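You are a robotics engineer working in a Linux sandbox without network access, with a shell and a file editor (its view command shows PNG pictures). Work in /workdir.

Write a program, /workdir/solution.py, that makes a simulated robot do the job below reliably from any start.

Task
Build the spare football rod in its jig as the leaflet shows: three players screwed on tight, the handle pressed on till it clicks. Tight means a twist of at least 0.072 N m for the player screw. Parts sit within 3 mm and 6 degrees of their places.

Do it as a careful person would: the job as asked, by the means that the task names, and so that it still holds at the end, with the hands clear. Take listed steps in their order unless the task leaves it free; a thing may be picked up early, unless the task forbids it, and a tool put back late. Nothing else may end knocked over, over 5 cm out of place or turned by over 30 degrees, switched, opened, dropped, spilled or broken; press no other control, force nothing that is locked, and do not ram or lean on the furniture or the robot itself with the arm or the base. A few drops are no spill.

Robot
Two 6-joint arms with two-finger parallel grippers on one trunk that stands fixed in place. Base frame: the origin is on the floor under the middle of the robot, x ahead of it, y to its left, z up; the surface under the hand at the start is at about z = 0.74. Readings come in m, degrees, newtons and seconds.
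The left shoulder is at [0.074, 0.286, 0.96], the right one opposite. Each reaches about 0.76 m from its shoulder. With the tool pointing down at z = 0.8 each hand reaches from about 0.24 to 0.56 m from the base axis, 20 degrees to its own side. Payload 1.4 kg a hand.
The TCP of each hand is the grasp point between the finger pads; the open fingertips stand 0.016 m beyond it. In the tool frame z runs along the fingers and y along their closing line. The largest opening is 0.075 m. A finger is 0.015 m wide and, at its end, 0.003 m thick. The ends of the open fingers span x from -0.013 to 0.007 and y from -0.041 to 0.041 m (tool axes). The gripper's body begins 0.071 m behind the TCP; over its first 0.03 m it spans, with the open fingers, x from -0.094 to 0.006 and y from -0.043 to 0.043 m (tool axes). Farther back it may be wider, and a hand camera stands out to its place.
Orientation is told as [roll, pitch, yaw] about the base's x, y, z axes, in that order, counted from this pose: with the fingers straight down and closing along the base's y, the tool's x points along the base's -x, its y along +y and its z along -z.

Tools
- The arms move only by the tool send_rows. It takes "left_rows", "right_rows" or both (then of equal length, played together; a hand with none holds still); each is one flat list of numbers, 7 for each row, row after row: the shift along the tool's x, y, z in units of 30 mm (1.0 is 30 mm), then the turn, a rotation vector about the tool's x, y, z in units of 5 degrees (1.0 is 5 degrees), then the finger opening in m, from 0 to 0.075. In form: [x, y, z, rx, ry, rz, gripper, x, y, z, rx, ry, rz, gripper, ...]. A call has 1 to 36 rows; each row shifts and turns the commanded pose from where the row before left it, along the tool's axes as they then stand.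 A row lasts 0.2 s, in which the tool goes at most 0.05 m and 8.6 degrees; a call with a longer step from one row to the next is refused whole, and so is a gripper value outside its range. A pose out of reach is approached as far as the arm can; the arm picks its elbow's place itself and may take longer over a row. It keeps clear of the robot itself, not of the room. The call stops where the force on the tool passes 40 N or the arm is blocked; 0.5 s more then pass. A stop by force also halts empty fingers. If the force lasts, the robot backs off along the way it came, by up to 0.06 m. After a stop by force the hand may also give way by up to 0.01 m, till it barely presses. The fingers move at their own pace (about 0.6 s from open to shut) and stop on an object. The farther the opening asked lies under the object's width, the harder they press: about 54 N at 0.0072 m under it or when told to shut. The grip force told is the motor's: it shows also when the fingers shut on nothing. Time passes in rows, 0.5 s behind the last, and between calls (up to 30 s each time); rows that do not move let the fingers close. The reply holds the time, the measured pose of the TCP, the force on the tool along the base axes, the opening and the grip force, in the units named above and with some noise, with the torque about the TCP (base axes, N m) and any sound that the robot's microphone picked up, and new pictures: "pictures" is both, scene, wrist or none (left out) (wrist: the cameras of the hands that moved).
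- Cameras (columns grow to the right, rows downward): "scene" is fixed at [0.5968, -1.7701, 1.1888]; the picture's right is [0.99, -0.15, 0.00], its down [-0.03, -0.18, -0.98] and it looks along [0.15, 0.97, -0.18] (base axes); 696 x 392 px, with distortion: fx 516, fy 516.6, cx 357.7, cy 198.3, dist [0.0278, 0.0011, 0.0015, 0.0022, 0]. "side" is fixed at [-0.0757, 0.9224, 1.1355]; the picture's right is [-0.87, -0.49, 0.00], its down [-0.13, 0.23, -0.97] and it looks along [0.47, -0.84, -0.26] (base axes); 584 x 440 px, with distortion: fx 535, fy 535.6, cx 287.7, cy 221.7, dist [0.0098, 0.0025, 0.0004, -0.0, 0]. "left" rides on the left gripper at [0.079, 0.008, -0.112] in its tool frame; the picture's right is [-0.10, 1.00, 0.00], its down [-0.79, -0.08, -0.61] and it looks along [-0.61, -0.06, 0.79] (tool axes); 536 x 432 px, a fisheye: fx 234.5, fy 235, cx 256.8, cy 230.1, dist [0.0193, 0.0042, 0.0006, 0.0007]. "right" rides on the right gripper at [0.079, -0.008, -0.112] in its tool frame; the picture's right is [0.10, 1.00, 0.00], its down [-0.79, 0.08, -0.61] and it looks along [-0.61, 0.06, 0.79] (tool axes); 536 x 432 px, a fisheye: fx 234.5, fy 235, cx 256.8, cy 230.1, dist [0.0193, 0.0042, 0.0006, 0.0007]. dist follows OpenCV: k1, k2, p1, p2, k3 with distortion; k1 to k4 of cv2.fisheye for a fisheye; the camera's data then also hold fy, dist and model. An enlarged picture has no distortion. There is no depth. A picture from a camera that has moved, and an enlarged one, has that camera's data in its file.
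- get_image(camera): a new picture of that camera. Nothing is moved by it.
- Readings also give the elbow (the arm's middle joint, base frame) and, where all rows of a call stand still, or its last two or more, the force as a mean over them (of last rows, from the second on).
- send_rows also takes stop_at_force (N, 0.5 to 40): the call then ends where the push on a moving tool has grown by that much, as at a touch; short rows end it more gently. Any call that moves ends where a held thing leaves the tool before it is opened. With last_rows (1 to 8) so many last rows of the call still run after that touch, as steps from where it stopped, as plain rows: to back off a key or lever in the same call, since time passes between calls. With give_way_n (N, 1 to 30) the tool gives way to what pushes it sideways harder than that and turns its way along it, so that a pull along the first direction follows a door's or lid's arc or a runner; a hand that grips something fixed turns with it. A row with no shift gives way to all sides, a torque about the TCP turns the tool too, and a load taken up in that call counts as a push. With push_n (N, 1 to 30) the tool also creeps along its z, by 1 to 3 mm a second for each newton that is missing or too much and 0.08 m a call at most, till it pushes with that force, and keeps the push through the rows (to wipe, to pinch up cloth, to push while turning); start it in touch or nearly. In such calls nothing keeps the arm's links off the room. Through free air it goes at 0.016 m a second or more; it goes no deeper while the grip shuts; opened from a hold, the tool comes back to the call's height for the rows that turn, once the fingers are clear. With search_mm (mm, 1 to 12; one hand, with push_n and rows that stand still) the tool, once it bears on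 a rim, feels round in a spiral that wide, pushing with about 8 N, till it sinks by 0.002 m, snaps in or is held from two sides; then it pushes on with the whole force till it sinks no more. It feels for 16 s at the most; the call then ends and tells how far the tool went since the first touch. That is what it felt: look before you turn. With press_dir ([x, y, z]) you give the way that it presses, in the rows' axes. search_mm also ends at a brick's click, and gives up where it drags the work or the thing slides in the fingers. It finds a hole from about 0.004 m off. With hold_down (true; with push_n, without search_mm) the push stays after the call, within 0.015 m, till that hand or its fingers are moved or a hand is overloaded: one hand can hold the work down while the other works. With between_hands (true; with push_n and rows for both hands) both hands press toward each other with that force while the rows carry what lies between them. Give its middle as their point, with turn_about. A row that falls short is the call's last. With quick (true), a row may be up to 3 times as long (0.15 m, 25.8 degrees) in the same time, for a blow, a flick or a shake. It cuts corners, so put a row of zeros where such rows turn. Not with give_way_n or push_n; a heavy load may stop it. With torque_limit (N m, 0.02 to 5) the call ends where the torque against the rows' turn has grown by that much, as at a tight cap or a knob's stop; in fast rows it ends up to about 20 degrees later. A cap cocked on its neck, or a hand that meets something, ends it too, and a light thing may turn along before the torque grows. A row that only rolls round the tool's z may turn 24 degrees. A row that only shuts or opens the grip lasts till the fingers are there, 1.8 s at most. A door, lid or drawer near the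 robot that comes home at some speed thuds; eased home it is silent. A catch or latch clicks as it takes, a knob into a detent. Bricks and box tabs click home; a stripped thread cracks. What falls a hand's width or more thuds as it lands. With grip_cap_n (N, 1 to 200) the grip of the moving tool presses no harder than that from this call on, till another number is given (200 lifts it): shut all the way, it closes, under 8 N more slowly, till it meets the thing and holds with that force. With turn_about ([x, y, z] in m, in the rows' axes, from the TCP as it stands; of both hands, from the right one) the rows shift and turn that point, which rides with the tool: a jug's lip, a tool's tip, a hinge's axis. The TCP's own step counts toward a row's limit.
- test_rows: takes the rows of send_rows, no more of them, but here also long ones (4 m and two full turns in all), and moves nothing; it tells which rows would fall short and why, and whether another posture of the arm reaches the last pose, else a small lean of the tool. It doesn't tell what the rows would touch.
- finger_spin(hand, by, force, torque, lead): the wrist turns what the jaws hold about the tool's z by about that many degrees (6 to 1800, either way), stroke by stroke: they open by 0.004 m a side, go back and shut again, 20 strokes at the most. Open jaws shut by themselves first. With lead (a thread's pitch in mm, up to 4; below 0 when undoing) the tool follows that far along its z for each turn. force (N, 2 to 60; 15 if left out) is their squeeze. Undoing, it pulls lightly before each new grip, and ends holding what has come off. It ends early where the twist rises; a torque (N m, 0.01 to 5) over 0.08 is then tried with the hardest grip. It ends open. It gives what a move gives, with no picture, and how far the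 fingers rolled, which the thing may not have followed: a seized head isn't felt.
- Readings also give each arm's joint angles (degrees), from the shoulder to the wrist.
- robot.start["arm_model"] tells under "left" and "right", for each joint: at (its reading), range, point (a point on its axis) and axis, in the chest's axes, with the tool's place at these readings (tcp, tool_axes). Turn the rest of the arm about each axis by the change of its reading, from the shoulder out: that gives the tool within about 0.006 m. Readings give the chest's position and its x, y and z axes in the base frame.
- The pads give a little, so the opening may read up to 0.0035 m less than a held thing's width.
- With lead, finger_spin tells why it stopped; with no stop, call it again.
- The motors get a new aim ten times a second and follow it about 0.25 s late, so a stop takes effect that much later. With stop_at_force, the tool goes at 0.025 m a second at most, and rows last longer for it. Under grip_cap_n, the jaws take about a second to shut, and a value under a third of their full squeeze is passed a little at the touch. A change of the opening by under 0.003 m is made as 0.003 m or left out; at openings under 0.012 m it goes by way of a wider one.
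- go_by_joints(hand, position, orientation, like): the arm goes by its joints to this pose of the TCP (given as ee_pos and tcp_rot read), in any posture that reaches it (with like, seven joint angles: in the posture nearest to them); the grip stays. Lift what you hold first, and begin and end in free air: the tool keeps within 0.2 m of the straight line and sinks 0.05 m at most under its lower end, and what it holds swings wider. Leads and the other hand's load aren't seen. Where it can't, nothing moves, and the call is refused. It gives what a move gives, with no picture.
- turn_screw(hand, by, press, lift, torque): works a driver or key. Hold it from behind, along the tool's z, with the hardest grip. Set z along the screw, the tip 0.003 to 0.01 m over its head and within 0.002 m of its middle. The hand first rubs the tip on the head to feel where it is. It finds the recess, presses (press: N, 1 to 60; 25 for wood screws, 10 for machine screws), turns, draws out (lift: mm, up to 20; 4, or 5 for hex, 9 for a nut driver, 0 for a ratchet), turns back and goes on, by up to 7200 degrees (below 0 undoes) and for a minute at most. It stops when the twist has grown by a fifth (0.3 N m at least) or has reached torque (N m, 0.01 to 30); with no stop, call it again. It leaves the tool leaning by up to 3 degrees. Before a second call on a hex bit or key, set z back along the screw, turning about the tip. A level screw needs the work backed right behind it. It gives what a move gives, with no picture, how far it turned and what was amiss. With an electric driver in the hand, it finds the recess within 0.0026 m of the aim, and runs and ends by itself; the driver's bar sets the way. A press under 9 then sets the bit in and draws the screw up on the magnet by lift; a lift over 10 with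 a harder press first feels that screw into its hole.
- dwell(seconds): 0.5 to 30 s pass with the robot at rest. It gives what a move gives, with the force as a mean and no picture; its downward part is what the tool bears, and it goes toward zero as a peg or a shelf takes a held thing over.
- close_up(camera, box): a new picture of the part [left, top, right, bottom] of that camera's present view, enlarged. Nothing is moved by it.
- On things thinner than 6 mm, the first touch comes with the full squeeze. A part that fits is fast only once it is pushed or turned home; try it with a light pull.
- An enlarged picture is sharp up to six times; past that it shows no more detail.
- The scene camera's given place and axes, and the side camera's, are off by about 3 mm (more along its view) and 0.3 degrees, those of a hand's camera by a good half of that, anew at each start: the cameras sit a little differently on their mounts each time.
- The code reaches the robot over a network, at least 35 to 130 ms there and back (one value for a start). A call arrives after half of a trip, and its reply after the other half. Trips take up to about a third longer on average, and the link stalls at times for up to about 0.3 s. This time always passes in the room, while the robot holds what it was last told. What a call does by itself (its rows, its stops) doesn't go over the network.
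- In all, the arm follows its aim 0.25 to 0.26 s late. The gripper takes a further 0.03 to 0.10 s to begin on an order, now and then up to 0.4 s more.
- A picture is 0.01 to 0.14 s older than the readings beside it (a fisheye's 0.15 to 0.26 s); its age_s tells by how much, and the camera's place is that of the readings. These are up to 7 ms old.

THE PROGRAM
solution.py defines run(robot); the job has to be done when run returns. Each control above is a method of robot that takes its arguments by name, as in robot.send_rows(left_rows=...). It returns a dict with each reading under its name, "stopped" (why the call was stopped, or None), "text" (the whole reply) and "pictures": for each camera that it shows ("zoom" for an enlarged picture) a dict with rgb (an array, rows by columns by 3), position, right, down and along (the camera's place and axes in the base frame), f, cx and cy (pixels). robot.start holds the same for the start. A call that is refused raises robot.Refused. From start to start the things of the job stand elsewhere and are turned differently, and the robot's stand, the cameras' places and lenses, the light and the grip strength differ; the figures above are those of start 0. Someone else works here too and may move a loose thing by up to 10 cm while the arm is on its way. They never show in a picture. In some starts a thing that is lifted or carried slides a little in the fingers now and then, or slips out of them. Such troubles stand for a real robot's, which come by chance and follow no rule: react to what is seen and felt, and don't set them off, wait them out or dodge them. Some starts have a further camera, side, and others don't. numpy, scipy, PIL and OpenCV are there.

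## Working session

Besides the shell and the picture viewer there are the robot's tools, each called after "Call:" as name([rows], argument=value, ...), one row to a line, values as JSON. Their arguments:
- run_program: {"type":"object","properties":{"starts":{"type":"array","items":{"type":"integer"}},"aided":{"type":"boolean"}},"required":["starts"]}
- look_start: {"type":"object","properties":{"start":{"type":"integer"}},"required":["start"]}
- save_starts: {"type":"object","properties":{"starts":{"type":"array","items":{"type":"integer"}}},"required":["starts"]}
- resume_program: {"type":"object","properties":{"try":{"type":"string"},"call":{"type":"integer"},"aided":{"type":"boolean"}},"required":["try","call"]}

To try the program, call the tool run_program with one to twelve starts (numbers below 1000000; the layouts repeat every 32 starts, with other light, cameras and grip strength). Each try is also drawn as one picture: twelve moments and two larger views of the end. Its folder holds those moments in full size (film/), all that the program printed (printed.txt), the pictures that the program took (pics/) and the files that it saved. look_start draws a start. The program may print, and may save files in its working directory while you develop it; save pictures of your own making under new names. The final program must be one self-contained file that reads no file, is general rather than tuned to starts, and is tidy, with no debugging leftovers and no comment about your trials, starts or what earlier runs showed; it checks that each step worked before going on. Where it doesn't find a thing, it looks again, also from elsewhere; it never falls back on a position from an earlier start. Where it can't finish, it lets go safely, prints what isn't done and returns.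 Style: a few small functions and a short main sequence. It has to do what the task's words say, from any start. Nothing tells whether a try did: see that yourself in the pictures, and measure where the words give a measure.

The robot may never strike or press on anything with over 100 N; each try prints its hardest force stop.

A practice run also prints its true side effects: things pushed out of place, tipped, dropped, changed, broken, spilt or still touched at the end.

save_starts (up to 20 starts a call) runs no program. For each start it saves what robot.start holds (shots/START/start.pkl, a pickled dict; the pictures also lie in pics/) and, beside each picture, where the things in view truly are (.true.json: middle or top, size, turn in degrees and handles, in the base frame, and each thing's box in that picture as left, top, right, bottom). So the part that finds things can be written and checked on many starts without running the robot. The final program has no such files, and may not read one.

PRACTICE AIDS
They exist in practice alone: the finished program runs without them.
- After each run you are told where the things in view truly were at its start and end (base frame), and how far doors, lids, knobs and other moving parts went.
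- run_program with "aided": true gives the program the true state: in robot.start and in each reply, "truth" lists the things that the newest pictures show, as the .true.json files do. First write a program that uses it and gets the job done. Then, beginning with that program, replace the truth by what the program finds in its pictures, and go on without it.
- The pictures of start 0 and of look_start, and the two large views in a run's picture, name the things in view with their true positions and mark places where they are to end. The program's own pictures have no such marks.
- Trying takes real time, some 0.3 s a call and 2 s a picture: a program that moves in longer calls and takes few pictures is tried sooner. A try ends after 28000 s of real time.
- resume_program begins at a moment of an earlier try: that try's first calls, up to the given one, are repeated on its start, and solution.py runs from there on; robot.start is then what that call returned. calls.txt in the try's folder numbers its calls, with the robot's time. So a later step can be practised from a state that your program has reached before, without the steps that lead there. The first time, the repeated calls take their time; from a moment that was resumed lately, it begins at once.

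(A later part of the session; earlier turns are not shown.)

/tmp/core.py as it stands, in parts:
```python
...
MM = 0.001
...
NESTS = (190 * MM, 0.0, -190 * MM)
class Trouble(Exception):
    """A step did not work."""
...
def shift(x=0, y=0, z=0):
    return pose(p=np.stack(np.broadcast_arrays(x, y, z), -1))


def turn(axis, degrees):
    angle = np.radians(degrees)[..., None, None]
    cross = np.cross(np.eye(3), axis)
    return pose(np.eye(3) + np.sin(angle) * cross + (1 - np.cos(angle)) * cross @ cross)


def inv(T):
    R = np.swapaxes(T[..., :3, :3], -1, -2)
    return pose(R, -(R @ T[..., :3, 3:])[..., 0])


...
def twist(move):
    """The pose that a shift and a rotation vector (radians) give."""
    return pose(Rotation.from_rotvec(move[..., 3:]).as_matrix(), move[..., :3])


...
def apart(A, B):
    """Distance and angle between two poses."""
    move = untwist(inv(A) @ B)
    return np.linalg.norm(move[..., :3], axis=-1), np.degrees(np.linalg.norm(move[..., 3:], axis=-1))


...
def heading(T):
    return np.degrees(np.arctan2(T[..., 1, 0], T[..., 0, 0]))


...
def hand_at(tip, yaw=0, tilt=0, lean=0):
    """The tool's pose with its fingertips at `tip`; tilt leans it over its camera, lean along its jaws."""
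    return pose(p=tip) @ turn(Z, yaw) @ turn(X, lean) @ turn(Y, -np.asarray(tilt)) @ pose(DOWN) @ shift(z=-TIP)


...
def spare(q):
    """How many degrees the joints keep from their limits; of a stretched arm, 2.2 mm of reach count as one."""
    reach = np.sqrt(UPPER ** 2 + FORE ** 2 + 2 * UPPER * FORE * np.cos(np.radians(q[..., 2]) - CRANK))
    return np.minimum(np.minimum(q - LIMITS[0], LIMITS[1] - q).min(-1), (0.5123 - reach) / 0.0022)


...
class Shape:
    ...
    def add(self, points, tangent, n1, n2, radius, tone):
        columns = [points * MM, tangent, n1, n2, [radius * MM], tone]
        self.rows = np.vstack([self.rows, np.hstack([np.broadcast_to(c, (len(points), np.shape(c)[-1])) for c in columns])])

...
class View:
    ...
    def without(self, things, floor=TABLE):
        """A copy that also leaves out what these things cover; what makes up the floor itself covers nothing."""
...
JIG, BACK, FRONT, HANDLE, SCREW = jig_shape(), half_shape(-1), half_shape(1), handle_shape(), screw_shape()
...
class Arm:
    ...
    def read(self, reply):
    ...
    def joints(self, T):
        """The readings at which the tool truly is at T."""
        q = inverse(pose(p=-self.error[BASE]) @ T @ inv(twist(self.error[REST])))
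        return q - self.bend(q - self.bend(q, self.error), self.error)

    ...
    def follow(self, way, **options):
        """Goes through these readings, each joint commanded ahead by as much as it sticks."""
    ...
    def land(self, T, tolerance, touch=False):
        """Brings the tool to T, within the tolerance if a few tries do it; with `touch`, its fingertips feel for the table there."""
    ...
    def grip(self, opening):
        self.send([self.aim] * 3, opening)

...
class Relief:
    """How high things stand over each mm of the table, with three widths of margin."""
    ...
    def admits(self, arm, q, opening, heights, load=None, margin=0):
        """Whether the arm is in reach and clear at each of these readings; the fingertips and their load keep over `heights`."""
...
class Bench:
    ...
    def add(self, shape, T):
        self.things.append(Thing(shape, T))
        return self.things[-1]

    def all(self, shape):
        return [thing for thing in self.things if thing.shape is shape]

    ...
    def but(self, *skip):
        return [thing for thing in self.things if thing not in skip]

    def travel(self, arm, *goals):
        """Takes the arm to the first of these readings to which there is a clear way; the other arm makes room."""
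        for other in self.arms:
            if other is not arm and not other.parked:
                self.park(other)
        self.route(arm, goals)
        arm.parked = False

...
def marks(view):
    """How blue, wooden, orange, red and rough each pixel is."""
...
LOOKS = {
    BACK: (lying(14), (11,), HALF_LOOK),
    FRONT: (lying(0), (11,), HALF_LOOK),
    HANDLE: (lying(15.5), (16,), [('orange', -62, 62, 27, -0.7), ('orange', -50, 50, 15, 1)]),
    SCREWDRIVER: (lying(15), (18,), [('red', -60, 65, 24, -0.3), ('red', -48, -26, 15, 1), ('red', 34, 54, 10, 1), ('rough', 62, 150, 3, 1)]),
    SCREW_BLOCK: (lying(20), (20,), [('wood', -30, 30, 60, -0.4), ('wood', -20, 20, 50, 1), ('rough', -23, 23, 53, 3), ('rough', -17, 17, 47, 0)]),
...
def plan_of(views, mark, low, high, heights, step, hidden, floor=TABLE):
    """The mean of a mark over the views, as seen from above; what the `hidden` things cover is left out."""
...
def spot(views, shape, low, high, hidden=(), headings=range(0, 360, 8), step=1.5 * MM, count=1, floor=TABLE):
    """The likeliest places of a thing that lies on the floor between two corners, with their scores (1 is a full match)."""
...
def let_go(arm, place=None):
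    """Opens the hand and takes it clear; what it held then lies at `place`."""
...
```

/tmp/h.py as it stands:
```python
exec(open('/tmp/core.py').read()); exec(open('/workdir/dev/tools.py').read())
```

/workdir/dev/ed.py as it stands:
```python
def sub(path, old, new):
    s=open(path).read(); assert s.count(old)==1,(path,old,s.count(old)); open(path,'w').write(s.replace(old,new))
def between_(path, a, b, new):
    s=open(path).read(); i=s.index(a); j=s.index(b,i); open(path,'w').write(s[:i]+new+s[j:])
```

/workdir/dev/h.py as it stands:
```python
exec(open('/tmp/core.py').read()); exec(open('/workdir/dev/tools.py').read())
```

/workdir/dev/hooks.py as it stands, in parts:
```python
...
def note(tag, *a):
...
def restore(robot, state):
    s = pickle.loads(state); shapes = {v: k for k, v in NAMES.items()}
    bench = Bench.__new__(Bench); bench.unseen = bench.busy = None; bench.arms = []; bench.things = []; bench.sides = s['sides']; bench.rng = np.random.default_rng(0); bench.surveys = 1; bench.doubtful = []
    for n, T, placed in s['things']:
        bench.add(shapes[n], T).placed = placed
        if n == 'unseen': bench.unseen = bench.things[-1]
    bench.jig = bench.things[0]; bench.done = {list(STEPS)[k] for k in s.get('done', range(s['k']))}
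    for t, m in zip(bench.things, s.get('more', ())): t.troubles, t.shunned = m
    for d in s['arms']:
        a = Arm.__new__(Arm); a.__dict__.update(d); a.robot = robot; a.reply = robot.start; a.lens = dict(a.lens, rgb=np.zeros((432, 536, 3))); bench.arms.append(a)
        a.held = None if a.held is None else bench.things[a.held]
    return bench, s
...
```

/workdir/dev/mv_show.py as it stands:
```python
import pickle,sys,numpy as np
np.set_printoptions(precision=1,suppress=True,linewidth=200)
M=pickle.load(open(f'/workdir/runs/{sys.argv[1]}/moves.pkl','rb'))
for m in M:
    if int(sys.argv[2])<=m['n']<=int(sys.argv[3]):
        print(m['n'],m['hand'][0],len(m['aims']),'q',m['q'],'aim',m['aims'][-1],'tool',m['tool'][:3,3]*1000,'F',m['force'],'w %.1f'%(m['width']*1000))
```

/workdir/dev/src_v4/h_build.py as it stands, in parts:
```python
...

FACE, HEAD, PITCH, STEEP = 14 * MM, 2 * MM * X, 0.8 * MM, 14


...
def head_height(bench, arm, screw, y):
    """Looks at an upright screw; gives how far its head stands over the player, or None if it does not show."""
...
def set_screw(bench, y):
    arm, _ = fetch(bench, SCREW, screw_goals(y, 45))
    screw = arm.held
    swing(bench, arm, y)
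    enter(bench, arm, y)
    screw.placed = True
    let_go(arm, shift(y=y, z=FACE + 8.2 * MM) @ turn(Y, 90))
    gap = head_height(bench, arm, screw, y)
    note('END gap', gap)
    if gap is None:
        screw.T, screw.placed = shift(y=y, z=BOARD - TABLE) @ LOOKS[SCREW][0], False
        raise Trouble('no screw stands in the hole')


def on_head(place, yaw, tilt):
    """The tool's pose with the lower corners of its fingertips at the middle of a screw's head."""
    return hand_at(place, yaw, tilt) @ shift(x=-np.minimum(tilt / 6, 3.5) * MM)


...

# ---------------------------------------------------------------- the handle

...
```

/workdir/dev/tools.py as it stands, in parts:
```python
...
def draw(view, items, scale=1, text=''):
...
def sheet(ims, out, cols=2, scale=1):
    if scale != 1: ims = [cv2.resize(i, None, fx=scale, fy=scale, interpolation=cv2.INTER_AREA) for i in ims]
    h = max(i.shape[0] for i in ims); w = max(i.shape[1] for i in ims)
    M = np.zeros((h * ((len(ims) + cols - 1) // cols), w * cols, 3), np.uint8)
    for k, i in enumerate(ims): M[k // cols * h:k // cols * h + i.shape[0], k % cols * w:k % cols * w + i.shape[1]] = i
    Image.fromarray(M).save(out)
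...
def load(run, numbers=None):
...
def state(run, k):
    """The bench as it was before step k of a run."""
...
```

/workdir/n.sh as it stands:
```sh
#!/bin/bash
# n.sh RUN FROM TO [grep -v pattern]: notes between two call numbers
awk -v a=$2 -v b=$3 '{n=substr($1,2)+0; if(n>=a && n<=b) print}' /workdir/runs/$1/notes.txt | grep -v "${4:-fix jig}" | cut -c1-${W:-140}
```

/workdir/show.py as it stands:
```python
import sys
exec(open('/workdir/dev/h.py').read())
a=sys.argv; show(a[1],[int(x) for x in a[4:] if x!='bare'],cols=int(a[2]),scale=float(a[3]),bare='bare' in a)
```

```bash
cd /workdir; for s in 2 5 6 7 8 9 10 11 32 33 35 36; do grep -H -E "HEARD" runs/038_start$s/notes.txt | grep -v "HEARD snap" | cut -c1-100; done; cat dev/t_turn.py; python3 dev/t_turn.py 038_start{2,5,6,7,8,9,10,11,32,33,35,36} | cut -c1-170
```

```text
import pickle, sys, re, numpy as np
for run in sys.argv[1:]:
    L = pickle.load(open(f'/workdir/runs/{run}/log.pkl','rb'))
    sb = [t for r in L for t in r['truth'] or [] if t['name']=='screw block']
    hist = {}
    for r in L:
        for t in r['truth'] or []:
            if t['name']=='player screw' and 0.783 < t['centre'][2] < 0.7925:
                h = hist.setdefault(round(t['centre'][1],2), [])
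                if not h or abs((h[-1]-t['yaw']+180)%360-180) > 1: h.append(t['yaw'])
    for y,h in hist.items():
        d = (-np.diff(h)+60)%360-60
        print(run, y, 'total', d.sum(), d.astype(int).tolist())
038_start2 0.33 total 2086.0 [150, 149, 150, 151, 150, 150, 150, 149, 150, 151, 150, 149, 149, 73, 6, 6, 6, 2, 6, 4, 14, 3, 2, 2, 3, 4, 9, -2]
038_start2 -0.05 total 2054.0 [151, 150, 150, 149, 150, 150, 148, 149, 150, 150, 150, 150, 150, 72, 2, 8, 6, 6, 6, 5, 2]
038_start2 0.14 total 2079.0 [151, 150, 150, 150, 151, 150, 150, 151, 150, 150, 150, 151, 149, 67, 3, 7, 7, 5, 7, 5, 2, 5, 4, 4, 3, 3, 2, 2]
038_start5 0.43 total 2035.0 [150, 150, 150, 150, 149, 150, 150, 149, 149, 150, 149, 149, 150, 75, 8, 5, 2]
038_start5 0.05 total 2024.0 [150, 150, 150, 149, 149, 150, 149, 150, 149, 150, 150, 150, 150, 74, 4]
038_start5 0.24 total 2030.0 [150, 150, 149, 150, 150, 149, 150, 150, 150, 150, 151, 150, 149, 77, 5]
038_start6 0.28 total 2030.0 [150, 150, 150, 150, 149, 150, 150, 150, 150, 149, 149, 151, 149, 67, 9, 4, 3]
038_start6 -0.1 total 2059.0 [150, 149, 150, 149, 149, 150, 150, 150, 149, 149, 150, 149, 150, 75, 10, 9, 6, 7, 6, 2]
038_start6 0.09 total 2069.0 [150, 149, 149, 150, 149, 150, 149, 150, 150, 149, 149, 150, 149, 76, 8, 2, 7, 4, 6, 6, 6, 6, 5]
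038_start7 0.38 total 2030.0 [150, 149, 150, 150, 150, 149, 150, 150, 149, 150, 150, 149, 150, 79, 5]
038_start7 0.0 total 2139.0 [140, 140, 139, 140, 139, 141, 139, 139, 141, 140, 140, 140, 139, 141, 21, 133, 3, 24]
038_start7 0.19 total 2026.0 [149, 149, 149, 150, 150, 150, 149, 150, 149, 150, 149, 150, 148, 79, 5]
038_start8 0.28 total 2024.0 [150, 150, 149, 150, 149, 149, 149, 150, 150, 150, 150, 150, 149, 72, 7]
038_start8 -0.1 total 2029.0 [150, 149, 150, 150, 150, 150, 150, 150, 150, 149, 150, 150, 149, 77, 5]
038_start8 0.09 total 2030.0 [150, 152, 150, 150, 150, 150, 150, 150, 150, 150, 150, 150, 149, 67, 12]
038_start9 0.23 total 2029.0 [150, 150, 149, 149, 150, 149, 149, 150, 149, 149, 149, 150, 149, 85, 2]
038_start9 -0.15 total 2027.0 [150, 149, 150, 149, 150, 150, 150, 150, 150, 150, 149, 150, 149, 73, 8]
038_start9 0.04 total 2021.0 [149, 150, 149, 150, 148, 150, 149, 149, 149, 149, 150, 149, 151, 72, 7]
038_start10 0.28 total 2025.0 [150, 151, 150, 149, 150, 150, 150, 149, 150, 150, 150, 150, 150, 72, 4]
038_start10 -0.1 total 2032.0 [145, 145, 145, 144, 64, 145, 144, 144, 145, 145, 145, 50, 144, 145, 144, 26, 12]
038_start10 0.09 total 2038.0 [139, 140, 140, 139, 140, 140, 140, 139, 139, 141, 140, 139, 140, 139, 64, 3, 10, 6]
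038_start11 0.28 total 2022.0 [151, 150, 149, 151, 150, 151, 150, 150, 151, 150, 150, 149, 150, 68, 2]
038_start11 -0.1 total 2019.0 [139, 139, 140, 139, 141, 139, 140, 140, 139, 140, 139, 140, 140, 139, 60, 5]
038_start11 0.09 total 2141.0 [140, 140, 140, 140, 141, 140, 140, 140, 139, 140, 141, 141, 140, 138, 50, 23, 96, 12]
038_start32 0.23 total 2026.0 [150, 150, 150, 150, 150, 150, 150, 150, 150, 150, 149, 150, 151, 74, 2]
038_start32 -0.15 total 2036.0 [149, 150, 150, 150, 150, 150, 150, 149, 150, 150, 150, 149, 150, 66, 7, 8, 3, 5]
038_start32 0.04 total 2035.0 [150, 150, 150, 150, 150, 150, 150, 150, 149, 150, 150, 149, 148, 78, 6, 5]
038_start33 0.38 total 2024.0 [149, 150, 150, 149, 150, 150, 150, 150, 150, 149, 150, 150, 150, 74, 3]
038_start33 0.0 total 2140.0 [140, 139, 140, 139, 139, 140, 139, 140, 139, 140, 140, 140, 139, 135, 66, 4, 115, 6]
038_start33 0.19 total 2021.0 [150, 151, 150, 150, 150, 149, 150, 151, 149, 150, 151, 150, 150, 70]
038_start35 0.28 total 2037.0 [150, 151, 150, 150, 150, 150, 150, 151, 150, 150, 151, 150, 149, 69, 12, 2, 2]
038_start35 -0.1 total 2022.0 [150, 149, 150, 149, 150, 150, 150, 149, 150, 149, 151, 150, 149, 29, 47]
038_start35 0.09 total 2022.0 [150, 150, 150, 150, 150, 150, 150, 149, 150, 150, 150, 149, 150, 71, 3]
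038_start36 0.28 total 2029.0 [151, 150, 149, 150, 151, 149, 150, 151, 150, 150, 150, 149, 150, 79]
038_start36 -0.1 total 2018.0 [151, 150, 148, 151, 150, 151, 150, 150, 150, 150, 150, 150, 150, 67]
038_start36 0.09 total 2029.0 [150, 151, 149, 150, 149, 150, 151, 150, 150, 150, 150, 150, 149, 80]
```

```bash
cd /workdir; f(){ awk "/STEP $2 /,/STEP $3 /" runs/038_start$1/notes.txt | grep -E "STROKE|TROUBLE|STOPPED|STEP" | tail -n $4 | awk '{ if ($2=="STROKE") printf "%s %s t%s %s..%s gap %s seen %.2f w %s F %s lim %.3f %s\n",$1,$3,$4,$5,$6,$8,$9*1000,$10,$11,$12,$13; else print substr($0,1,120) }'; echo; }; f 7 14 15 9; f 11 15 16 16; f 33 14 15 10
```

```text
[1005] right t35 105.0..-35.0 gap 0.03 seen 0.05 w 0.0076 F 59.6 lim 0.165 False
[1021] right t35 105.0..-35.0 gap -0.36 seen -0.60 w 0.0076 F 59.3 lim 0.165 False
[1037] STOPPED stopped in row 15 (right hand): the held thing left the tool; the commanded pose is now the measured one
[1038] TROUBLE tightening the right screw the arm was stopped: stopped in row 15 (right hand): the held thing left the t
[1041] STEP 114 tightening the right screw clock 1351.9 1761.6
[1052] right t35 105.0..-35.0 gap -0.66 seen -1.00 w 0.0074 F 59.9 lim 0.165 False
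[1061] right t35 105.0..-35.0 gap -0.11 seen -0.19 w 0.0074 F 60.1 lim 0.165 True
[1076] right t35 105.0..-35.0 gap -0.08 seen -0.13 w 0.0074 F 60.6 lim 0.165 True
[1079] STEP 15 tightening the middle screw clock 1351.9 1826.8

[1054] left t30 45.0..-95.0 gap 1.05 seen 1.07 w 0.0075 F 55.1 lim 0.165 False
[1064] left t30 45.0..-95.0 gap 0.76 seen 0.77 w 0.0075 F 54.9 lim 0.165 False
[1072] left t30 45.0..-95.0 gap 0.57 seen 0.65 w 0.0074 F 55.0 lim 0.165 False
[1080] STOPPED stopped in row 23 (left hand): the held thing left the tool; the commanded pose is now the measured one
[1081] TROUBLE tightening the middle screw the arm was stopped: stopped in row 23 (left hand): the held thing left the t
[1084] STEP 115 tightening the middle screw clock 2051.9 1690.5
[1096] left t30 45.0..-95.0 gap 0.37 seen 0.47 w 0.0075 F 55.1 lim 0.165 True
[1102] STOPPED stopped in row 7 (left hand): the held thing left the tool; the commanded pose is now the measured one
[1103] TROUBLE tightening the middle screw the arm was stopped: stopped in row 7 (left hand): the held thing left the to
[1106] STEP 215 tightening the middle screw clock 2085.5 1690.5
[1121] STOPPED stopped in row 28 (left hand): the held thing left the tool; the commanded pose is now the measured one
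[1122] TROUBLE tightening the middle screw the arm was stopped: stopped in row 28 (left hand): the held thing left the t
[1125] STEP 315 tightening the middle screw clock 2116.6 1690.5
[1138] left t30 45.0..-95.0 gap 0.43 seen 0.43 w 0.0075 F 55.4 lim 0.165 True
[1149] left t30 45.0..-95.0 gap 0.28 seen 0.17 w 0.0075 F 54.8 lim 0.165 True
[1152] STEP 16 the handle clock 2159.1 1690.5

[1031] left t30 35.0..-105.0 gap 0.55 seen 0.52 w 0.0078 F 49.8 lim 0.165 False
[1041] left t30 35.0..-105.0 gap 0.43 seen 0.55 w 0.0075 F 50.8 lim 0.165 False
[1051] left t30 35.0..-105.0 gap 0.43 seen 0.64 w 0.0075 F 50.8 lim 0.165 False
[1061] STOPPED stopped in row 18 (left hand): the held thing left the tool; the commanded pose is now the measured one
[1062] TROUBLE tightening the right screw the arm was stopped: stopped in row 18 (left hand): the held thing left the to
[1065] STEP 114 tightening the right screw clock 1852.6 1051.8
[1074] left t30 35.0..-105.0 gap 0.48 seen 0.55 w 0.0075 F 49.6 lim 0.165 False
[1089] left t30 35.0..-105.0 gap 0.45 seen 0.64 w 0.0075 F 50.0 lim 0.165 True
[1104] left t30 35.0..-105.0 gap 0.35 seen 0.29 w 0.0075 F 50.0 lim 0.165 True
[1107] STEP 15 tightening the middle screw clock 1921.5 1051.8
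```

```bash
cd /workdir; f(){ awk "/STEP $2 /,/STEP $3 /" runs/038_start$1/notes.txt | grep -E "STROKE|TROUBLE|STEP" | head -n $4 | awk '{ if ($2=="STROKE") printf "%s %s t%s %s..%s gap %s seen %.2f w %s F %s lim %.3f %s\n",$1,$3,$4,$5,$6,$8,$9*1000,$10,$11,$12,$13; else print substr($0,1,120) }'; echo; }; f 10 14 15 9; n=$(grep -m1 "STOPPED" runs/038_start10/notes.txt | tr -d '[]' | cut -d' ' -f1); python3 dev/mv_show.py 038_start10 $((n-14)) $((n+3)); for s in 2 5 6 7 8 9 10 11 32 33 35 36; do echo -n "$s: "; grep STROKE runs/038_start$s/notes.txt | awk '{print $3,"t"$4,$5".."$6, "F"int($11/3)*3}' | uniq -c | awk '$1>2{printf "%s %s %s %s (%s); ",$2,$3,$4,$5,$1}'; echo; done
```

```text
[732] STEP 14 tightening the right screw clock 1225.0 816.0
[747] right t25 95.0..-50.0 gap 4.55 seen 4.98 w 0.0078 F 58.8 lim 0.165 False
[758] right t25 95.0..-50.0 gap 4.44 seen 4.58 w 0.0075 F 59.3 lim 0.165 False
[771] right t25 95.0..-50.0 gap 4.18 seen 4.22 w 0.0078 F 59.0 lim 0.165 False
[788] right t25 95.0..-50.0 gap 3.94 seen 3.99 w 0.0078 F 59.0 lim 0.165 False
[800] TROUBLE tightening the right screw the arm was stopped: stopped in row 14 (right hand): the force on the tool pass
[803] STEP 114 tightening the right screw clock 1230.0 1362.2
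[810] right t25 95.0..-50.0 gap 3.10 seen 2.83 w 0.0078 F 58.9 lim 0.165 False
[821] right t25 95.0..-50.0 gap 2.66 seen 2.58 w 0.0078 F 59.4 lim 0.165 False

786 r 8 q [ 19.4  57.6  55.1  56.3  25.5 -73.9] aim [ 19.7  57.8  56.2  55.7  24.9 -74.4] tool [  -0.3 -193.7   31.5] F [0.3, 0.7, 3.0] w 19.7
787 r 3 q [ 19.4  57.5  55.1  56.   25.4 -74. ] aim [ 19.7  57.8  56.2  55.7  24.9 -74.4] tool [   0.7 -193.    31.8] F [3.2, 0.2, 2.9] w 7.8
788 r 29 q [ 26.3  58.5  53.2  57.8 -22.6  75.3] aim [ 26.7  58.7  53.6  57.4 -23.3  76.1] tool [  -1.2 -188.1   31.9] F [0.1, -0.8, -1.7] w 7.8
789 r 3 q [ 26.3  58.5  53.1  57.5 -22.6  75.5] aim [ 26.7  58.7  53.6  57.4 -23.3  76.1] tool [   0.  -187.6   32.1] F [0.2, 0.9, 0.8] w 19.7
791 r 16 q [ 18.8  56.9  53.1  58.2  25.6 -73.8] aim [ 18.5  57.7  52.6  59.1  26.1 -74.7] tool [   2.  -193.4   45.4] F [-7.3, -2.0, 0.0] w 19.7
793 r 8 q [ 18.7  57.9  53.9  57.   26.5 -73.9] aim [ 18.5  58.3  55.2  56.2  26.  -74.4] tool [   1.8 -193.    34.6] F [0.3, 0.5, 1.0] w 19.7
795 r 8 q [ 18.7  57.8  54.1  56.9  26.6 -74.2] aim [ 18.5  58.2  55.9  55.9  26.2 -74.8] tool [   1.5 -192.8   34.5] F [2.0, 1.2, 1.3] w 19.7
797 r 8 q [ 19.3  57.6  55.   56.3  25.5 -74.1] aim [ 19.7  58.   56.3  55.6  24.9 -74.5] tool [   0.6 -194.1   31.7] F [3.8, 0.5, 1.4] w 19.7
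798 r 3 q [ 19.3  57.6  54.9  56.3  25.5 -74.2] aim [ 19.7  58.   56.3  55.6  24.9 -74.5] tool [   0.8 -194.    31.9] F [1.8, -0.2, 3.6] w 7.8
800 r 29 q [22.1 45.  78.3 27.   6.2 -8.5] aim [ 26.7  58.7  53.7  57.2 -23.3  76.1] tool [  -3.1 -191.    39. ] F [-2.3, -0.7, -1.7] w 7.5
801 r 3 q [22.  44.9 78.4 26.9  6.2 -8.6] aim [22.1 45.  78.2 27.   6.2 -8.6] tool [  -3.5 -191.    38.9] F [-1.6, -0.9, -1.1] w 19.7
2: left t10 80.0..-70.0 F51 (27); right t10 105.0..-45.0 F51 (22); left t10 55.0..-95.0 F51 (27); 
5: left t10 90.0..-60.0 F54 (3); left t10 90.0..-60.0 F57 (3); left t10 45.0..-105.0 F54 (4); left t10 45.0..-105.0 F57 (6); left t10 65.0..-85.0 F57 (3); 
6: left t10 70.0..-80.0 F51 (17); right t10 100.0..-50.0 F51 (23); left t10 45.0..-105.0 F51 (25); 
7: left t10 85.0..-65.0 F57 (3); left t10 85.0..-65.0 F60 (3); left t10 85.0..-65.0 F60 (3); right t35 105.0..-35.0 F57 (4); left t10 65.0..-85.0 F60 (6); left t10 65.0..-85.0 F60 (7); 
8: left t10 70.0..-80.0 F54 (15); right t10 105.0..-45.0 F54 (15); left t10 50.0..-100.0 F54 (17); 
9: left t10 65.0..-85.0 F57 (15); right t10 90.0..-60.0 F57 (15); left t15 45.0..-105.0 F57 (15); 
10: left t10 70.0..-80.0 F57 (15); right t25 95.0..-50.0 F57 (16); left t30 45.0..-95.0 F57 (15); 
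11: left t10 70.0..-80.0 F54 (15); right t25 95.0..-45.0 F54 (16); left t30 45.0..-95.0 F54 (17); 
32: left t10 65.0..-85.0 F54 (8); right t10 95.0..-55.0 F54 (5); left t25 45.0..-105.0 F51 (3); left t25 45.0..-105.0 F51 (4); left t25 45.0..-105.0 F54 (3); 
33: left t10 90.0..-60.0 F48 (8); left t10 90.0..-60.0 F48 (6); left t30 35.0..-105.0 F48 (18); left t10 65.0..-85.0 F48 (15); 
35: left t10 75.0..-75.0 F54 (17); right t10 105.0..-45.0 F54 (15); left t10 50.0..-100.0 F54 (16); 
36: left t10 70.0..-80.0 F54 (3); left t10 70.0..-80.0 F51 (3); right t10 100.0..-50.0 F51 (4); right t10 100.0..-50.0 F54 (4); left t10 50.0..-100.0 F54 (3); left t10 50.0..-100.0 F54 (3); left t10 50.0..-100.0 F54 (4); 
```

```bash
cd /workdir; python3 - <<'EOF'
exec(open('/workdir/dev/ed.py').read())
between_('src/h_build.py', 'def on_head(', '# ---------------------------------------------------------------- the handle', '''def on_head(y, gap, yaw, tilt):
    """The tool's pose with its fingertips round the head of a screw that stands so far out; the lower it is, the nearer their corners."""
    return hand_at((0, y, FACE + max(gap - MM, MM)), yaw, tilt) @ shift(x=-max(min(tilt / 6, 3.5) * MM - gap, 0))


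def plan_stroke(bench, y):
    """The arm, the tilt and the headings, clockwise, of a long and upright stroke round a screw."""
    relief, yaws, best = Relief(bench.things), np.arange(150, -151, -5.0), []
    for arm, tilt in itertools.product(bench.arms, range(10, 41, 5)):
        q = np.array([arm.joints(on_head(y, gap, yaws, tilt)) for gap in (3 * MM, 25 * MM)])
        fine = (relief.admits(arm, q, 20 * MM, relief.tight - 0.02) & (spare(q) > 9)).all(0)
        ends = np.flatnonzero(np.diff(np.r_[0, fine, 0])).reshape(-1, 2)
        best += [(np.log(min(b - a, 31)) - tilt / 30, arm, tilt, yaws[a + max(b - a - 31, 0) // 2:b][:31]) for a, b in ends]
    if not best:
        raise Trouble('no hand can turn it')
    return max(best, key=lambda b: b[0])[1:]


def stroke(arm, way, hard, torque):
    """Grips a screw's head and turns it along a way. Gives the degrees that it has followed, and whether its twist reached the torque."""
    arm.grip(0 if hard else 5.5 * MM)
    start, stop = arm.tool, ''
    if not 6 * MM < arm.width < 10 * MM:
        return 0, False
    try:
        arm.follow(arm.joints(way), torque_limit=torque)
    except Trouble as trouble:
        stop = str(trouble)
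        if 'torque' not in stop and 'left the tool' not in stop:
            raise
    return apart(start, arm.tool)[1] * (0.5 if 'left the tool' in stop else 1), 'torque' in stop


def tighten(bench, y):
    """Turns a screw in by its head, stroke by stroke, till it lies on the player and has twice borne the twist.
    Once it should be tight by the count of its turns, the strokes are short, so as to spare the thread."""
    screw, borne = min(bench.all(SCREW), key=lambda screw: abs(screw.T[1, 3] - y)), 0
    arm, tilt, yaws = plan_stroke(bench, y)
    bench.travel(arm, arm.joints(on_head(y, 0.025, yaws[0], tilt)))
    arm.wide, gap = 20 * MM, screw.T[2, 3] - 4 * MM - FACE
    arm.grip(arm.wide)
    for _ in range(40):
        seen = head_height(bench, arm, screw, y)
        gap += 0 if seen is None else 0.6 * (seen - gap)
        screw.T[2, 3] = FACE + 4 * MM + gap
        due = STANDOUT / PITCH * 360 + SNUG - screw.turned
        part, torque = yaws[:max(int(due / 5), 5) + 1], float(np.clip(TWIST + 0.0006 * due, 0.1, TWIST))
        arm.land(on_head(y, gap, yaws[0], tilt), 1.2 * MM)
        turned, tight = stroke(arm, on_head(y, gap, part[1:], tilt), due < 5 * len(yaws) + SNUG or gap < 0.4 * MM, torque)
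        note('STROKE', arm.hand, tilt, yaws[0], part[-1], 'gap %.2f' % (gap * 1000), seen, arm.width, arm.reply[arm.hand + '_grip_force'], torque, tight, round(screw.turned + turned), arm.heard)
        screw.turned += turned
        gap, borne = max(gap - turned / 360 * PITCH, 0), (borne + 1) * tight
        if borne >= (2 if due < turned + 30 and gap < 2 * MM else 4):
            return let_go(arm)
        arm.grip(arm.wide)
        back = yaws[np.argmin(apart(on_head(y, gap, yaws, tilt), arm.tool)[1])::-2]
        arm.follow(arm.joints(shift(z=0.012) @ on_head(y, gap, np.r_[back, yaws[0]], tilt)))
    raise Trouble('it did not get tight')


''')
sub('src/h_build.py', "FACE, HEAD, PITCH, STEEP = 14 * MM, 2 * MM * X, 0.8 * MM, 14\n", "FACE, HEAD, STEEP = 14 * MM, 2 * MM * X, 14\nSTANDOUT, PITCH, SNUG, TWIST = 4.32 * MM, 0.8 * MM, 88, 0.165\n")
sub('src/h_build.py', "    screw.placed = True\n    let_go(arm, shift(y=y, z=FACE + 8.2 * MM) @ turn(Y, 90))", "    screw.placed, screw.turned = True, 0\n    let_go(arm, shift(y=y, z=FACE + STANDOUT + 4 * MM) @ turn(Y, 90))")
sub('dev/hooks.py', "        bench.add(shapes[n], T).placed = placed\n", "        bench.add(shapes[n], T).placed = placed; bench.things[-1].turned = 0\n")
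EOF
./build.sh; python3 - <<'EOF'
exec(open('/workdir/dev/h.py').read())
for s in (7,9,10,11,32,33,35):
    b=state('038_start%d'%s,13)
    print(s, [(a.hand,t,y[0],y[-1]) for yy in NESTS for a,t,y in [plan_stroke(b,yy)]])
EOF
g(){ n=$(grep "TROUBLE" runs/038_start$1/notes.txt | sed -n $2p | tr -d '[]' | cut -d' ' -f1); echo "== start $1 at $n"; W=${5:-165} ./n.sh 038_start$1 $((n-$3)) $((n+$4)) "block"; }; g 2 1 14 1; g 2 2 30 1; g 5 1 12 22
```

```text
7 [('left', 10, np.float64(85.0), np.float64(-65.0)), ('left', 10, np.float64(65.0), np.float64(-85.0)), ('right', 25, np.float64(100.0), np.float64(-30.0))]
9 [('left', 10, np.float64(65.0), np.float64(-85.0)), ('left', 15, np.float64(45.0), np.float64(-105.0)), ('right', 10, np.float64(90.0), np.float64(-60.0))]
10 [('left', 10, np.float64(75.0), np.float64(-75.0)), ('left', 20, np.float64(35.0), np.float64(-85.0)), ('right', 20, np.float64(90.0), np.float64(-45.0))]
11 [('left', 10, np.float64(70.0), np.float64(-80.0)), ('left', 20, np.float64(35.0), np.float64(-80.0)), ('right', 20, np.float64(85.0), np.float64(-40.0))]
32 [('left', 10, np.float64(65.0), np.float64(-85.0)), ('left', 20, np.float64(40.0), np.float64(-100.0)), ('right', 10, np.float64(95.0), np.float64(-55.0))]
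33 [('left', 10, np.float64(90.0), np.float64(-60.0)), ('left', 10, np.float64(65.0), np.float64(-85.0)), ('left', 20, np.float64(25.0), np.float64(-95.0))]
35 [('left', 10, np.float64(75.0), np.float64(-75.0)), ('left', 10, np.float64(50.0), np.float64(-100.0)), ('right', 10, np.float64(105.0), np.float64(-45.0))]
== start 2 at 95
[84] v27 fix jig 1.00 (1.6 1.6 -2.5 | 0.4 0.2 0.2) moved [ 1.6  1.6 -2.5  0.4  0.2  0.2]
[89] v28 near screw 0.76 (70.3 -365.6 -39.2 | -0.0 4.3 12.0) moved [ 0.6 -0.7  0.   0.3  0.  -4. ]
[92] v29 near screw 0.92 (-165.4 -297.4 -39.2 | 0.0 4.3 -16.0) moved [-0.1 -1.6 -0.  -0.6  0.   8. ]
[95] v30 near screw 0.86 (-31.5 -420.9 -39.2 | 0.0 4.4 -140.0) moved [ 0.3 -0.6  0.  -0.3 -0.   4. ]
[95] STEP 2 the left back half clock 152.7 166.2
[95]    jig (0.0 0.0 0.0 | 0.0 0.0 0.0)
[95]    back (-166.0 28.5 -30.0 | 0.0 0.0 -136.0)
[95]    back (-145.0 217.5 -30.0 | 0.0 0.0 112.0)
[95]    back (-164.5 364.5 -30.0 | 0.0 0.0 80.0)
[95]    front (-130.0 -186.0 -44.0 | 0.0 0.0 16.0)
[95]    front (-122.5 -66.0 -44.0 | 0.0 0.0 24.0)
[95]    front (-131.5 -499.5 -44.0 | 0.0 0.0 168.0)
[95]    handle (21.5 -301.5 -28.5 | 0.0 0.0 69.0)
[95]    driver (-68.5 388.5 -29.0 | 0.0 0.0 -12.0)
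[95]    rrod (146.0 87.0 -22.0 | 0.0 0.0 89.0)
[95]    leaflet (222.5 0.5 -44.0 | 0.0 0.0 7.0)
[95]    screw (-165.4 -297.4 -39.2 | 0.0 4.3 -16.0)
[95]    screw (-31.5 -420.9 -39.2 | 0.0 4.4 -140.0)
[95]    screw (70.3 -365.6 -39.2 | -0.0 4.3 12.0)
[95] TROUBLE the left back half no clear way was found
== start 2 at 273
[245] grip off [-0.4  0.4  0.4 -0.1 -0.1  0.1] q [ 20.  59.  66.  53.  -2. -50.]
[246] width 0.0307
[255] STEP 6 the rod clock 342.9 406.9
[258] v65 refine rrod 0.77 (151.6 87.1 -23.8 | 0.0 -0.1 89.2) moved [ 0.2 -5.6 -1.8  0.  -0.1  0.2]
[258] PLAN 1.7 left rrod (151.6 87.1 -23.8 | 0.0 -0.1 89.2) grip (-36.0 3.4 7.3 | 25.0 0.0 180.0) 0.024 to (0.0 -6.0 0.0 | 0.0 0.0 90.0) True
[265] v66 refine rrod 0.54 (151.4 90.7 -26.6 | -0.1 -0.2 89.3) moved [ 3.5  0.2 -2.8 -0.1 -0.   0.1]
[267] v67 refine rrod 0.53 (152.8 93.1 -32.4 | -0.2 -0.2 89.3) moved [ 2.4 -1.3 -5.8 -0.1 -0.1 -0. ]
[273] grip off [ 0.1  8.9 -4.3 -1.1  0.2  0. ] q [-17.  64.  61.  26.   9.  76.]
[273] TROUBLE the rod the hand does not get down to it
== start 5 at 206
[196] v55 fix jig 1.00 (-0.9 -1.0 -0.4 | -0.4 0.5 0.2) moved [-0.9 -1.  -0.4 -0.4  0.5  0.2]
[196] v55 near screw 0.73 (3.0 -259.5 -39.2 | 0.0 4.3 176.0) moved [0.5 0.  0.  0.  0.  0. ]
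[196] PLAN 12.7 right screw (3.0 -259.5 -39.2 | 0.0 4.3 176.0) grip (14.5 1.8 13.4 | 4.8 -24.9 -92.0) 0.047 to (-197.5 -213.0 -39.2 | 0.0 4.3 60.0) False
[204] v56 near screw 0.82 (1.9 -255.4 -39.2 | 0.0 4.3 -172.0) moved [ 1.4 -4.   0.1 -0.9 -0.  12. ]
[206] v57 near screw 0.73 (1.9 -252.9 -39.2 | 0.0 4.3 -164.0) moved [-0.4 -2.5 -0.  -0.6  0.   8. ]
[206] TROUBLE making way for the rod it has moved
[209] STEP 105 making way for the rod clock 302.1 319.8
[211] v58 fix jig 0.76 (0.1 -0.3 -0.7 | -0.1 -0.1 0.1) moved [ 0.1 -0.3 -0.7 -0.1 -0.1  0.1]
[211] v58 near screw 0.84 (3.0 -259.0 -39.2 | 0.0 4.4 -180.0) moved [  0.6   6.2   0.    1.2   0.  -16. ]
[211] PLAN 14.6 right screw (3.0 -259.0 -39.2 | 0.0 4.4 -180.0) grip (14.5 3.0 13.2 | 5.0 -29.9 -92.5) 0.047 to (-197.5 -213.0 -39.2 | 0.0 4.3 60.0) False
[215] v59 near screw 0.77 (1.9 -253.9 -39.2 | 0.0 4.3 -172.0) moved [ 1.1 -5.1  0.1 -0.6 -0.   8. ]
[218] v60 near screw 0.68 (1.4 -250.9 -39.2 | 0.0 4.3 -164.0) moved [ 0.  -3.1  0.  -0.6  0.   8. ]
[218] TROUBLE making way for the rod it has moved
[221] STEP 205 making way for the rod clock 302.1 333.6
[223] v61 fix jig 0.78 (-0.3 -0.7 -1.4 | -0.2 -0.2 0.0) moved [-0.3 -0.7 -1.4 -0.2 -0.2  0. ]
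[223] v61 near screw 0.82 (3.0 -259.0 -39.2 | 0.0 4.4 -180.0) moved [  0.7   8.3   0.1   1.2   0.  -16. ]
[223] PLAN 14.6 right screw (3.0 -259.0 -39.2 | 0.0 4.4 -180.0) grip (14.5 1.8 13.4 | 4.8 -24.9 -92.0) 0.047 to (-197.5 -213.0 -39.2 | 0.0 4.3 60.0) False
[227] v62 near screw 0.78 (1.9 -253.9 -39.2 | 0.0 4.3 -172.0) moved [ 1.1 -5.1  0.1 -0.6 -0.   8. ]
```

```bash
cd /workdir; python3 show.py 038_start5 3 0.55 55 56 57; cp /tmp/a.png /tmp/b.png; python3 show.py 038_start2 3 0.55 65 66 67; python3 - <<'EOF'
from PIL import Image
a=Image.open('/tmp/b.png'); b=Image.open('/tmp/a.png'); m=Image.new('RGB',(max(a.width,b.width),a.height+b.height)); m.paste(a,(0,0)); m.paste(b,(0,a.height)); m.save('/tmp/c.png'); print(m.size)
EOF
```

```text
(885, 590)
```

View /tmp/c.png

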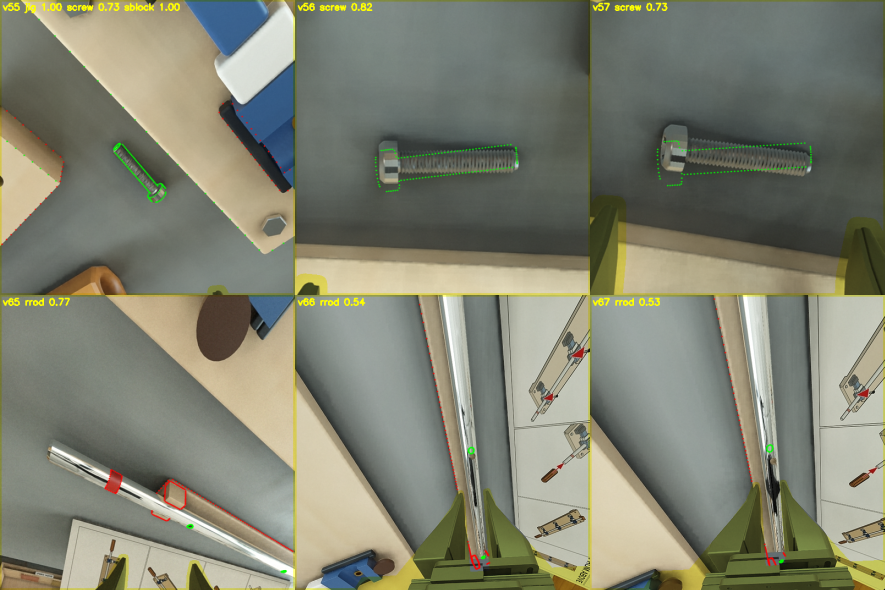

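```bash
cd /workdir; python3 - <<'EOF'
exec(open('/workdir/dev/h.py').read())
L=load('038_start5',[56,57]); b=state('038_start5',5); ims=[]
s=min(b.all(SCREW), key=lambda t: np.linalg.norm(t.T[:2,3]-(0.003,-0.259)))
for k in (56,57):
    v=L[k]['view']; w=v.without(b.but(s)); m=marks(v)['rough']
    ims.append(draw(w,[])); ims.append(np.repeat((m*255).astype(np.uint8)[...,None],3,2))
sheet(ims,'/tmp/a.png',4,0.45)
EOF
```

```text
(no output)
```

View /tmp/a.png

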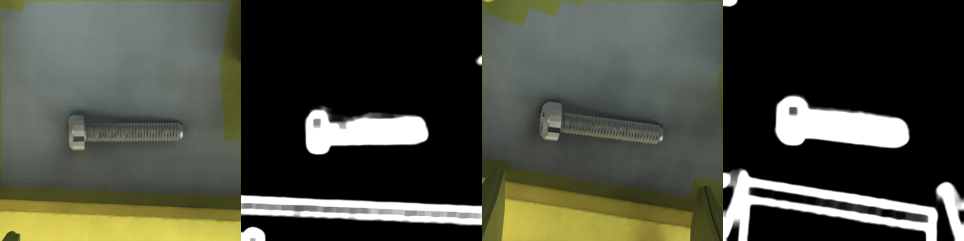

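```bash
cd /workdir; python3 - <<'EOF'
exec(open('/workdir/dev/h.py').read())
L=load('038_start5',[56,57]); b=state('038_start5',5); ims=[]
s=min(b.all(SCREW), key=lambda t: np.linalg.norm(t.T[:2,3]-(0.003,-0.259)))
for k in (56,57):
    v=L[k]['view']; T0=L[k]['items'][0][3]; place=T0@inv(LOOKS[SCREW][0]); print((place[:2,3]*1000).round(), heading(place))
    p=plan_of([v],'rough',place[:2,3]-0.04,place[:2,3]+0.04,(3.5,),0.5*MM,b.but(s)); ims.append(np.repeat((p*255).astype(np.uint8)[...,None],3,2))
    for h in range(160,204,4):
        (sc,T),=spot([v],SCREW,place[:2,3]-0.012,place[:2,3]+0.012,b.but(s),[h],0.5*MM); print(h, '%.2f'%sc, (T[:2,3]*1000).round(1), end='; ')
    print()
sheet(ims,'/tmp/a.png',4,2)
EOF
```

```text
[ -12. -258.] 176.0
160 0.48 [   1.1 -263.6]; 164 0.56 [   1.4 -262.6]; 168 0.64 [   1.7 -261.6]; 172 0.71 [   1.9 -260.6]; 176 0.76 [   2. -259.]; 180 0.80 [   2.  -257.5]; 184 0.81 [   2. -256.]; 188 0.82 [   1.9 -255.4]; 192 0.81 [   1.7 -254.4]; 196 0.77 [   1.9 -253.4]; 200 0.71 [   1.6 -252.4]; 
[ -13. -258.] -172.0
160 0.52 [   2.1 -263.6]; 164 0.59 [   2.4 -262.6]; 168 0.65 [   2.7 -261.6]; 172 0.70 [   2.4 -260.6]; 176 0.71 [   2.5 -260. ]; 180 0.72 [   2.5 -259. ]; 184 0.71 [   2.5 -255.5]; 188 0.72 [   1.9 -254.4]; 192 0.73 [   1.7 -253.4]; 196 0.73 [   1.9 -252.9]; 200 0.72 [   1.6 -252.4]; 
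```

View /tmp/a.png

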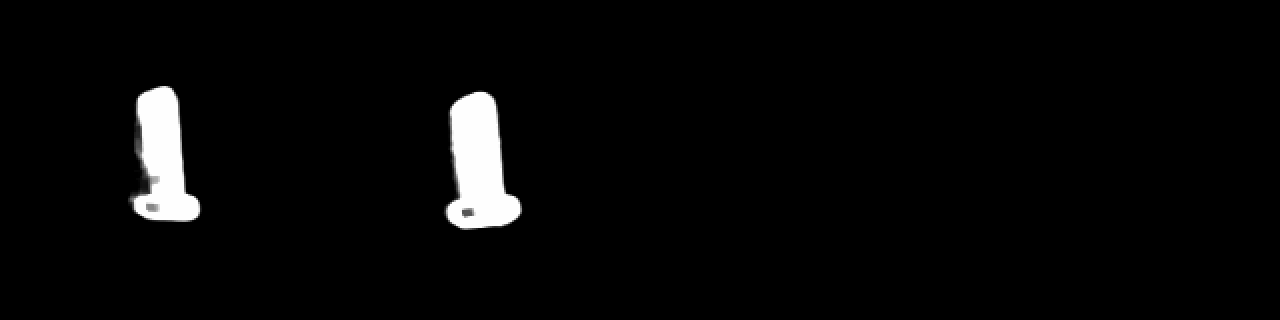

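```bash
cd /workdir; cat > dev/t_head.py <<'EOF'
exec(open('/workdir/dev/h.py').read())
old = LOOKS[SCREW]
ends = [('rough', -29, -19, 5, -1), ('rough', 20, 30, 5, -1)]
variants = dict(old=old[2],
  g1=[('rough', -21, 22, 11, -0.8), ('rough', -21, 22, 8, -0.5), ('rough', -21, 22, 6.5, -0.3), ('rough', -18, 19, 5, 0)] + ends + [('rough', -15, 16, 3.5, 1), ('rough', -15.5, -10, 5.5, 1)],
  g2=[('rough', -21, 22, 11, -0.8), ('rough', -21, 22, 7, -0.4), ('rough', -19, 20, 5.2, -0.1)] + ends + [('rough', -15, 16, 3.5, 1), ('rough', -15.5, -10, 5.5, 1)])
res = {k: {} for k in variants}
for run in sys.argv[1:]:
    L0 = pickle.load(open(f'/workdir/runs/{run}/log.pkl', 'rb')); S = pickle.load(open(f'/workdir/runs/{run}/states.pkl', 'rb')); ns = sorted((pickle.loads(v)['n'], k) for k, v in S.items())
    ks = [k for k, r in enumerate(L0) if any(it[0] == 'near' and it[1] == 'screw' and it[5] > 0.5 for it in r['items'])]
    L = load(run, ks)
    for k in ks:
        r = L[k]; it = [it for it in r['items'] if it[0] == 'near' and it[1] == 'screw'][0]; v = r['view']; v.eye = it[2]
        b = state(run, max(2, [s for n, s in ns if n <= r['n']][-1], key=lambda s: s if s != 1 else 0))
        hidden = [t for t in b.things if t.shape is not SCREW and not (t.shape in (HANDLE, FRONT, BACK) and not t.placed and apart(t.T, it[4])[0] < 0.03)]
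        place = it[4] @ inv(old[0]); key = (run, tuple((place[:2, 3] / 0.03 + 0.5).astype(int)), int(heading(place) % 360 / 400))
        for name, patches in variants.items():
            LOOKS[SCREW] = (old[0], old[1], patches)
            (sc, T), = spot([v], SCREW, place[:2, 3] - 0.006, place[:2, 3] + 0.006, hidden, heading(place) + np.arange(-24, 25, 2), 0.5 * MM)
            res[name].setdefault(key, []).append((float(heading(T)), sc))
for name, groups in res.items():
    dev = np.concatenate([(np.array(g)[:, 0] - g[0][0] + 180) % 360 - 180 - np.median((np.array(g)[:, 0] - g[0][0] + 180) % 360 - 180) for g in groups.values() if len(g) > 2]); sc = np.concatenate([np.array(g)[:, 1] for g in groups.values()])
    print(name, len(dev), 'dev pct', np.percentile(np.abs(dev), (50, 80, 90, 95, 98)), 'score', np.percentile(sc, (1, 5, 20, 50, 90)))
EOF
timeout 570 python3 dev/t_head.py 038_start{2,5,6,7,9,11,33}
```

```text
old 145 dev pct [ 0.  2.  8.  8. 32.] score [0.544 0.664 0.77  0.873 0.92 ]
g1 145 dev pct [ 0.   2.   3.6  9.6 34. ] score [0.606 0.728 0.813 0.907 0.982]
g2 145 dev pct [ 0.   2.   3.6  9.6 34. ] score [0.597 0.701 0.793 0.902 0.965]
```

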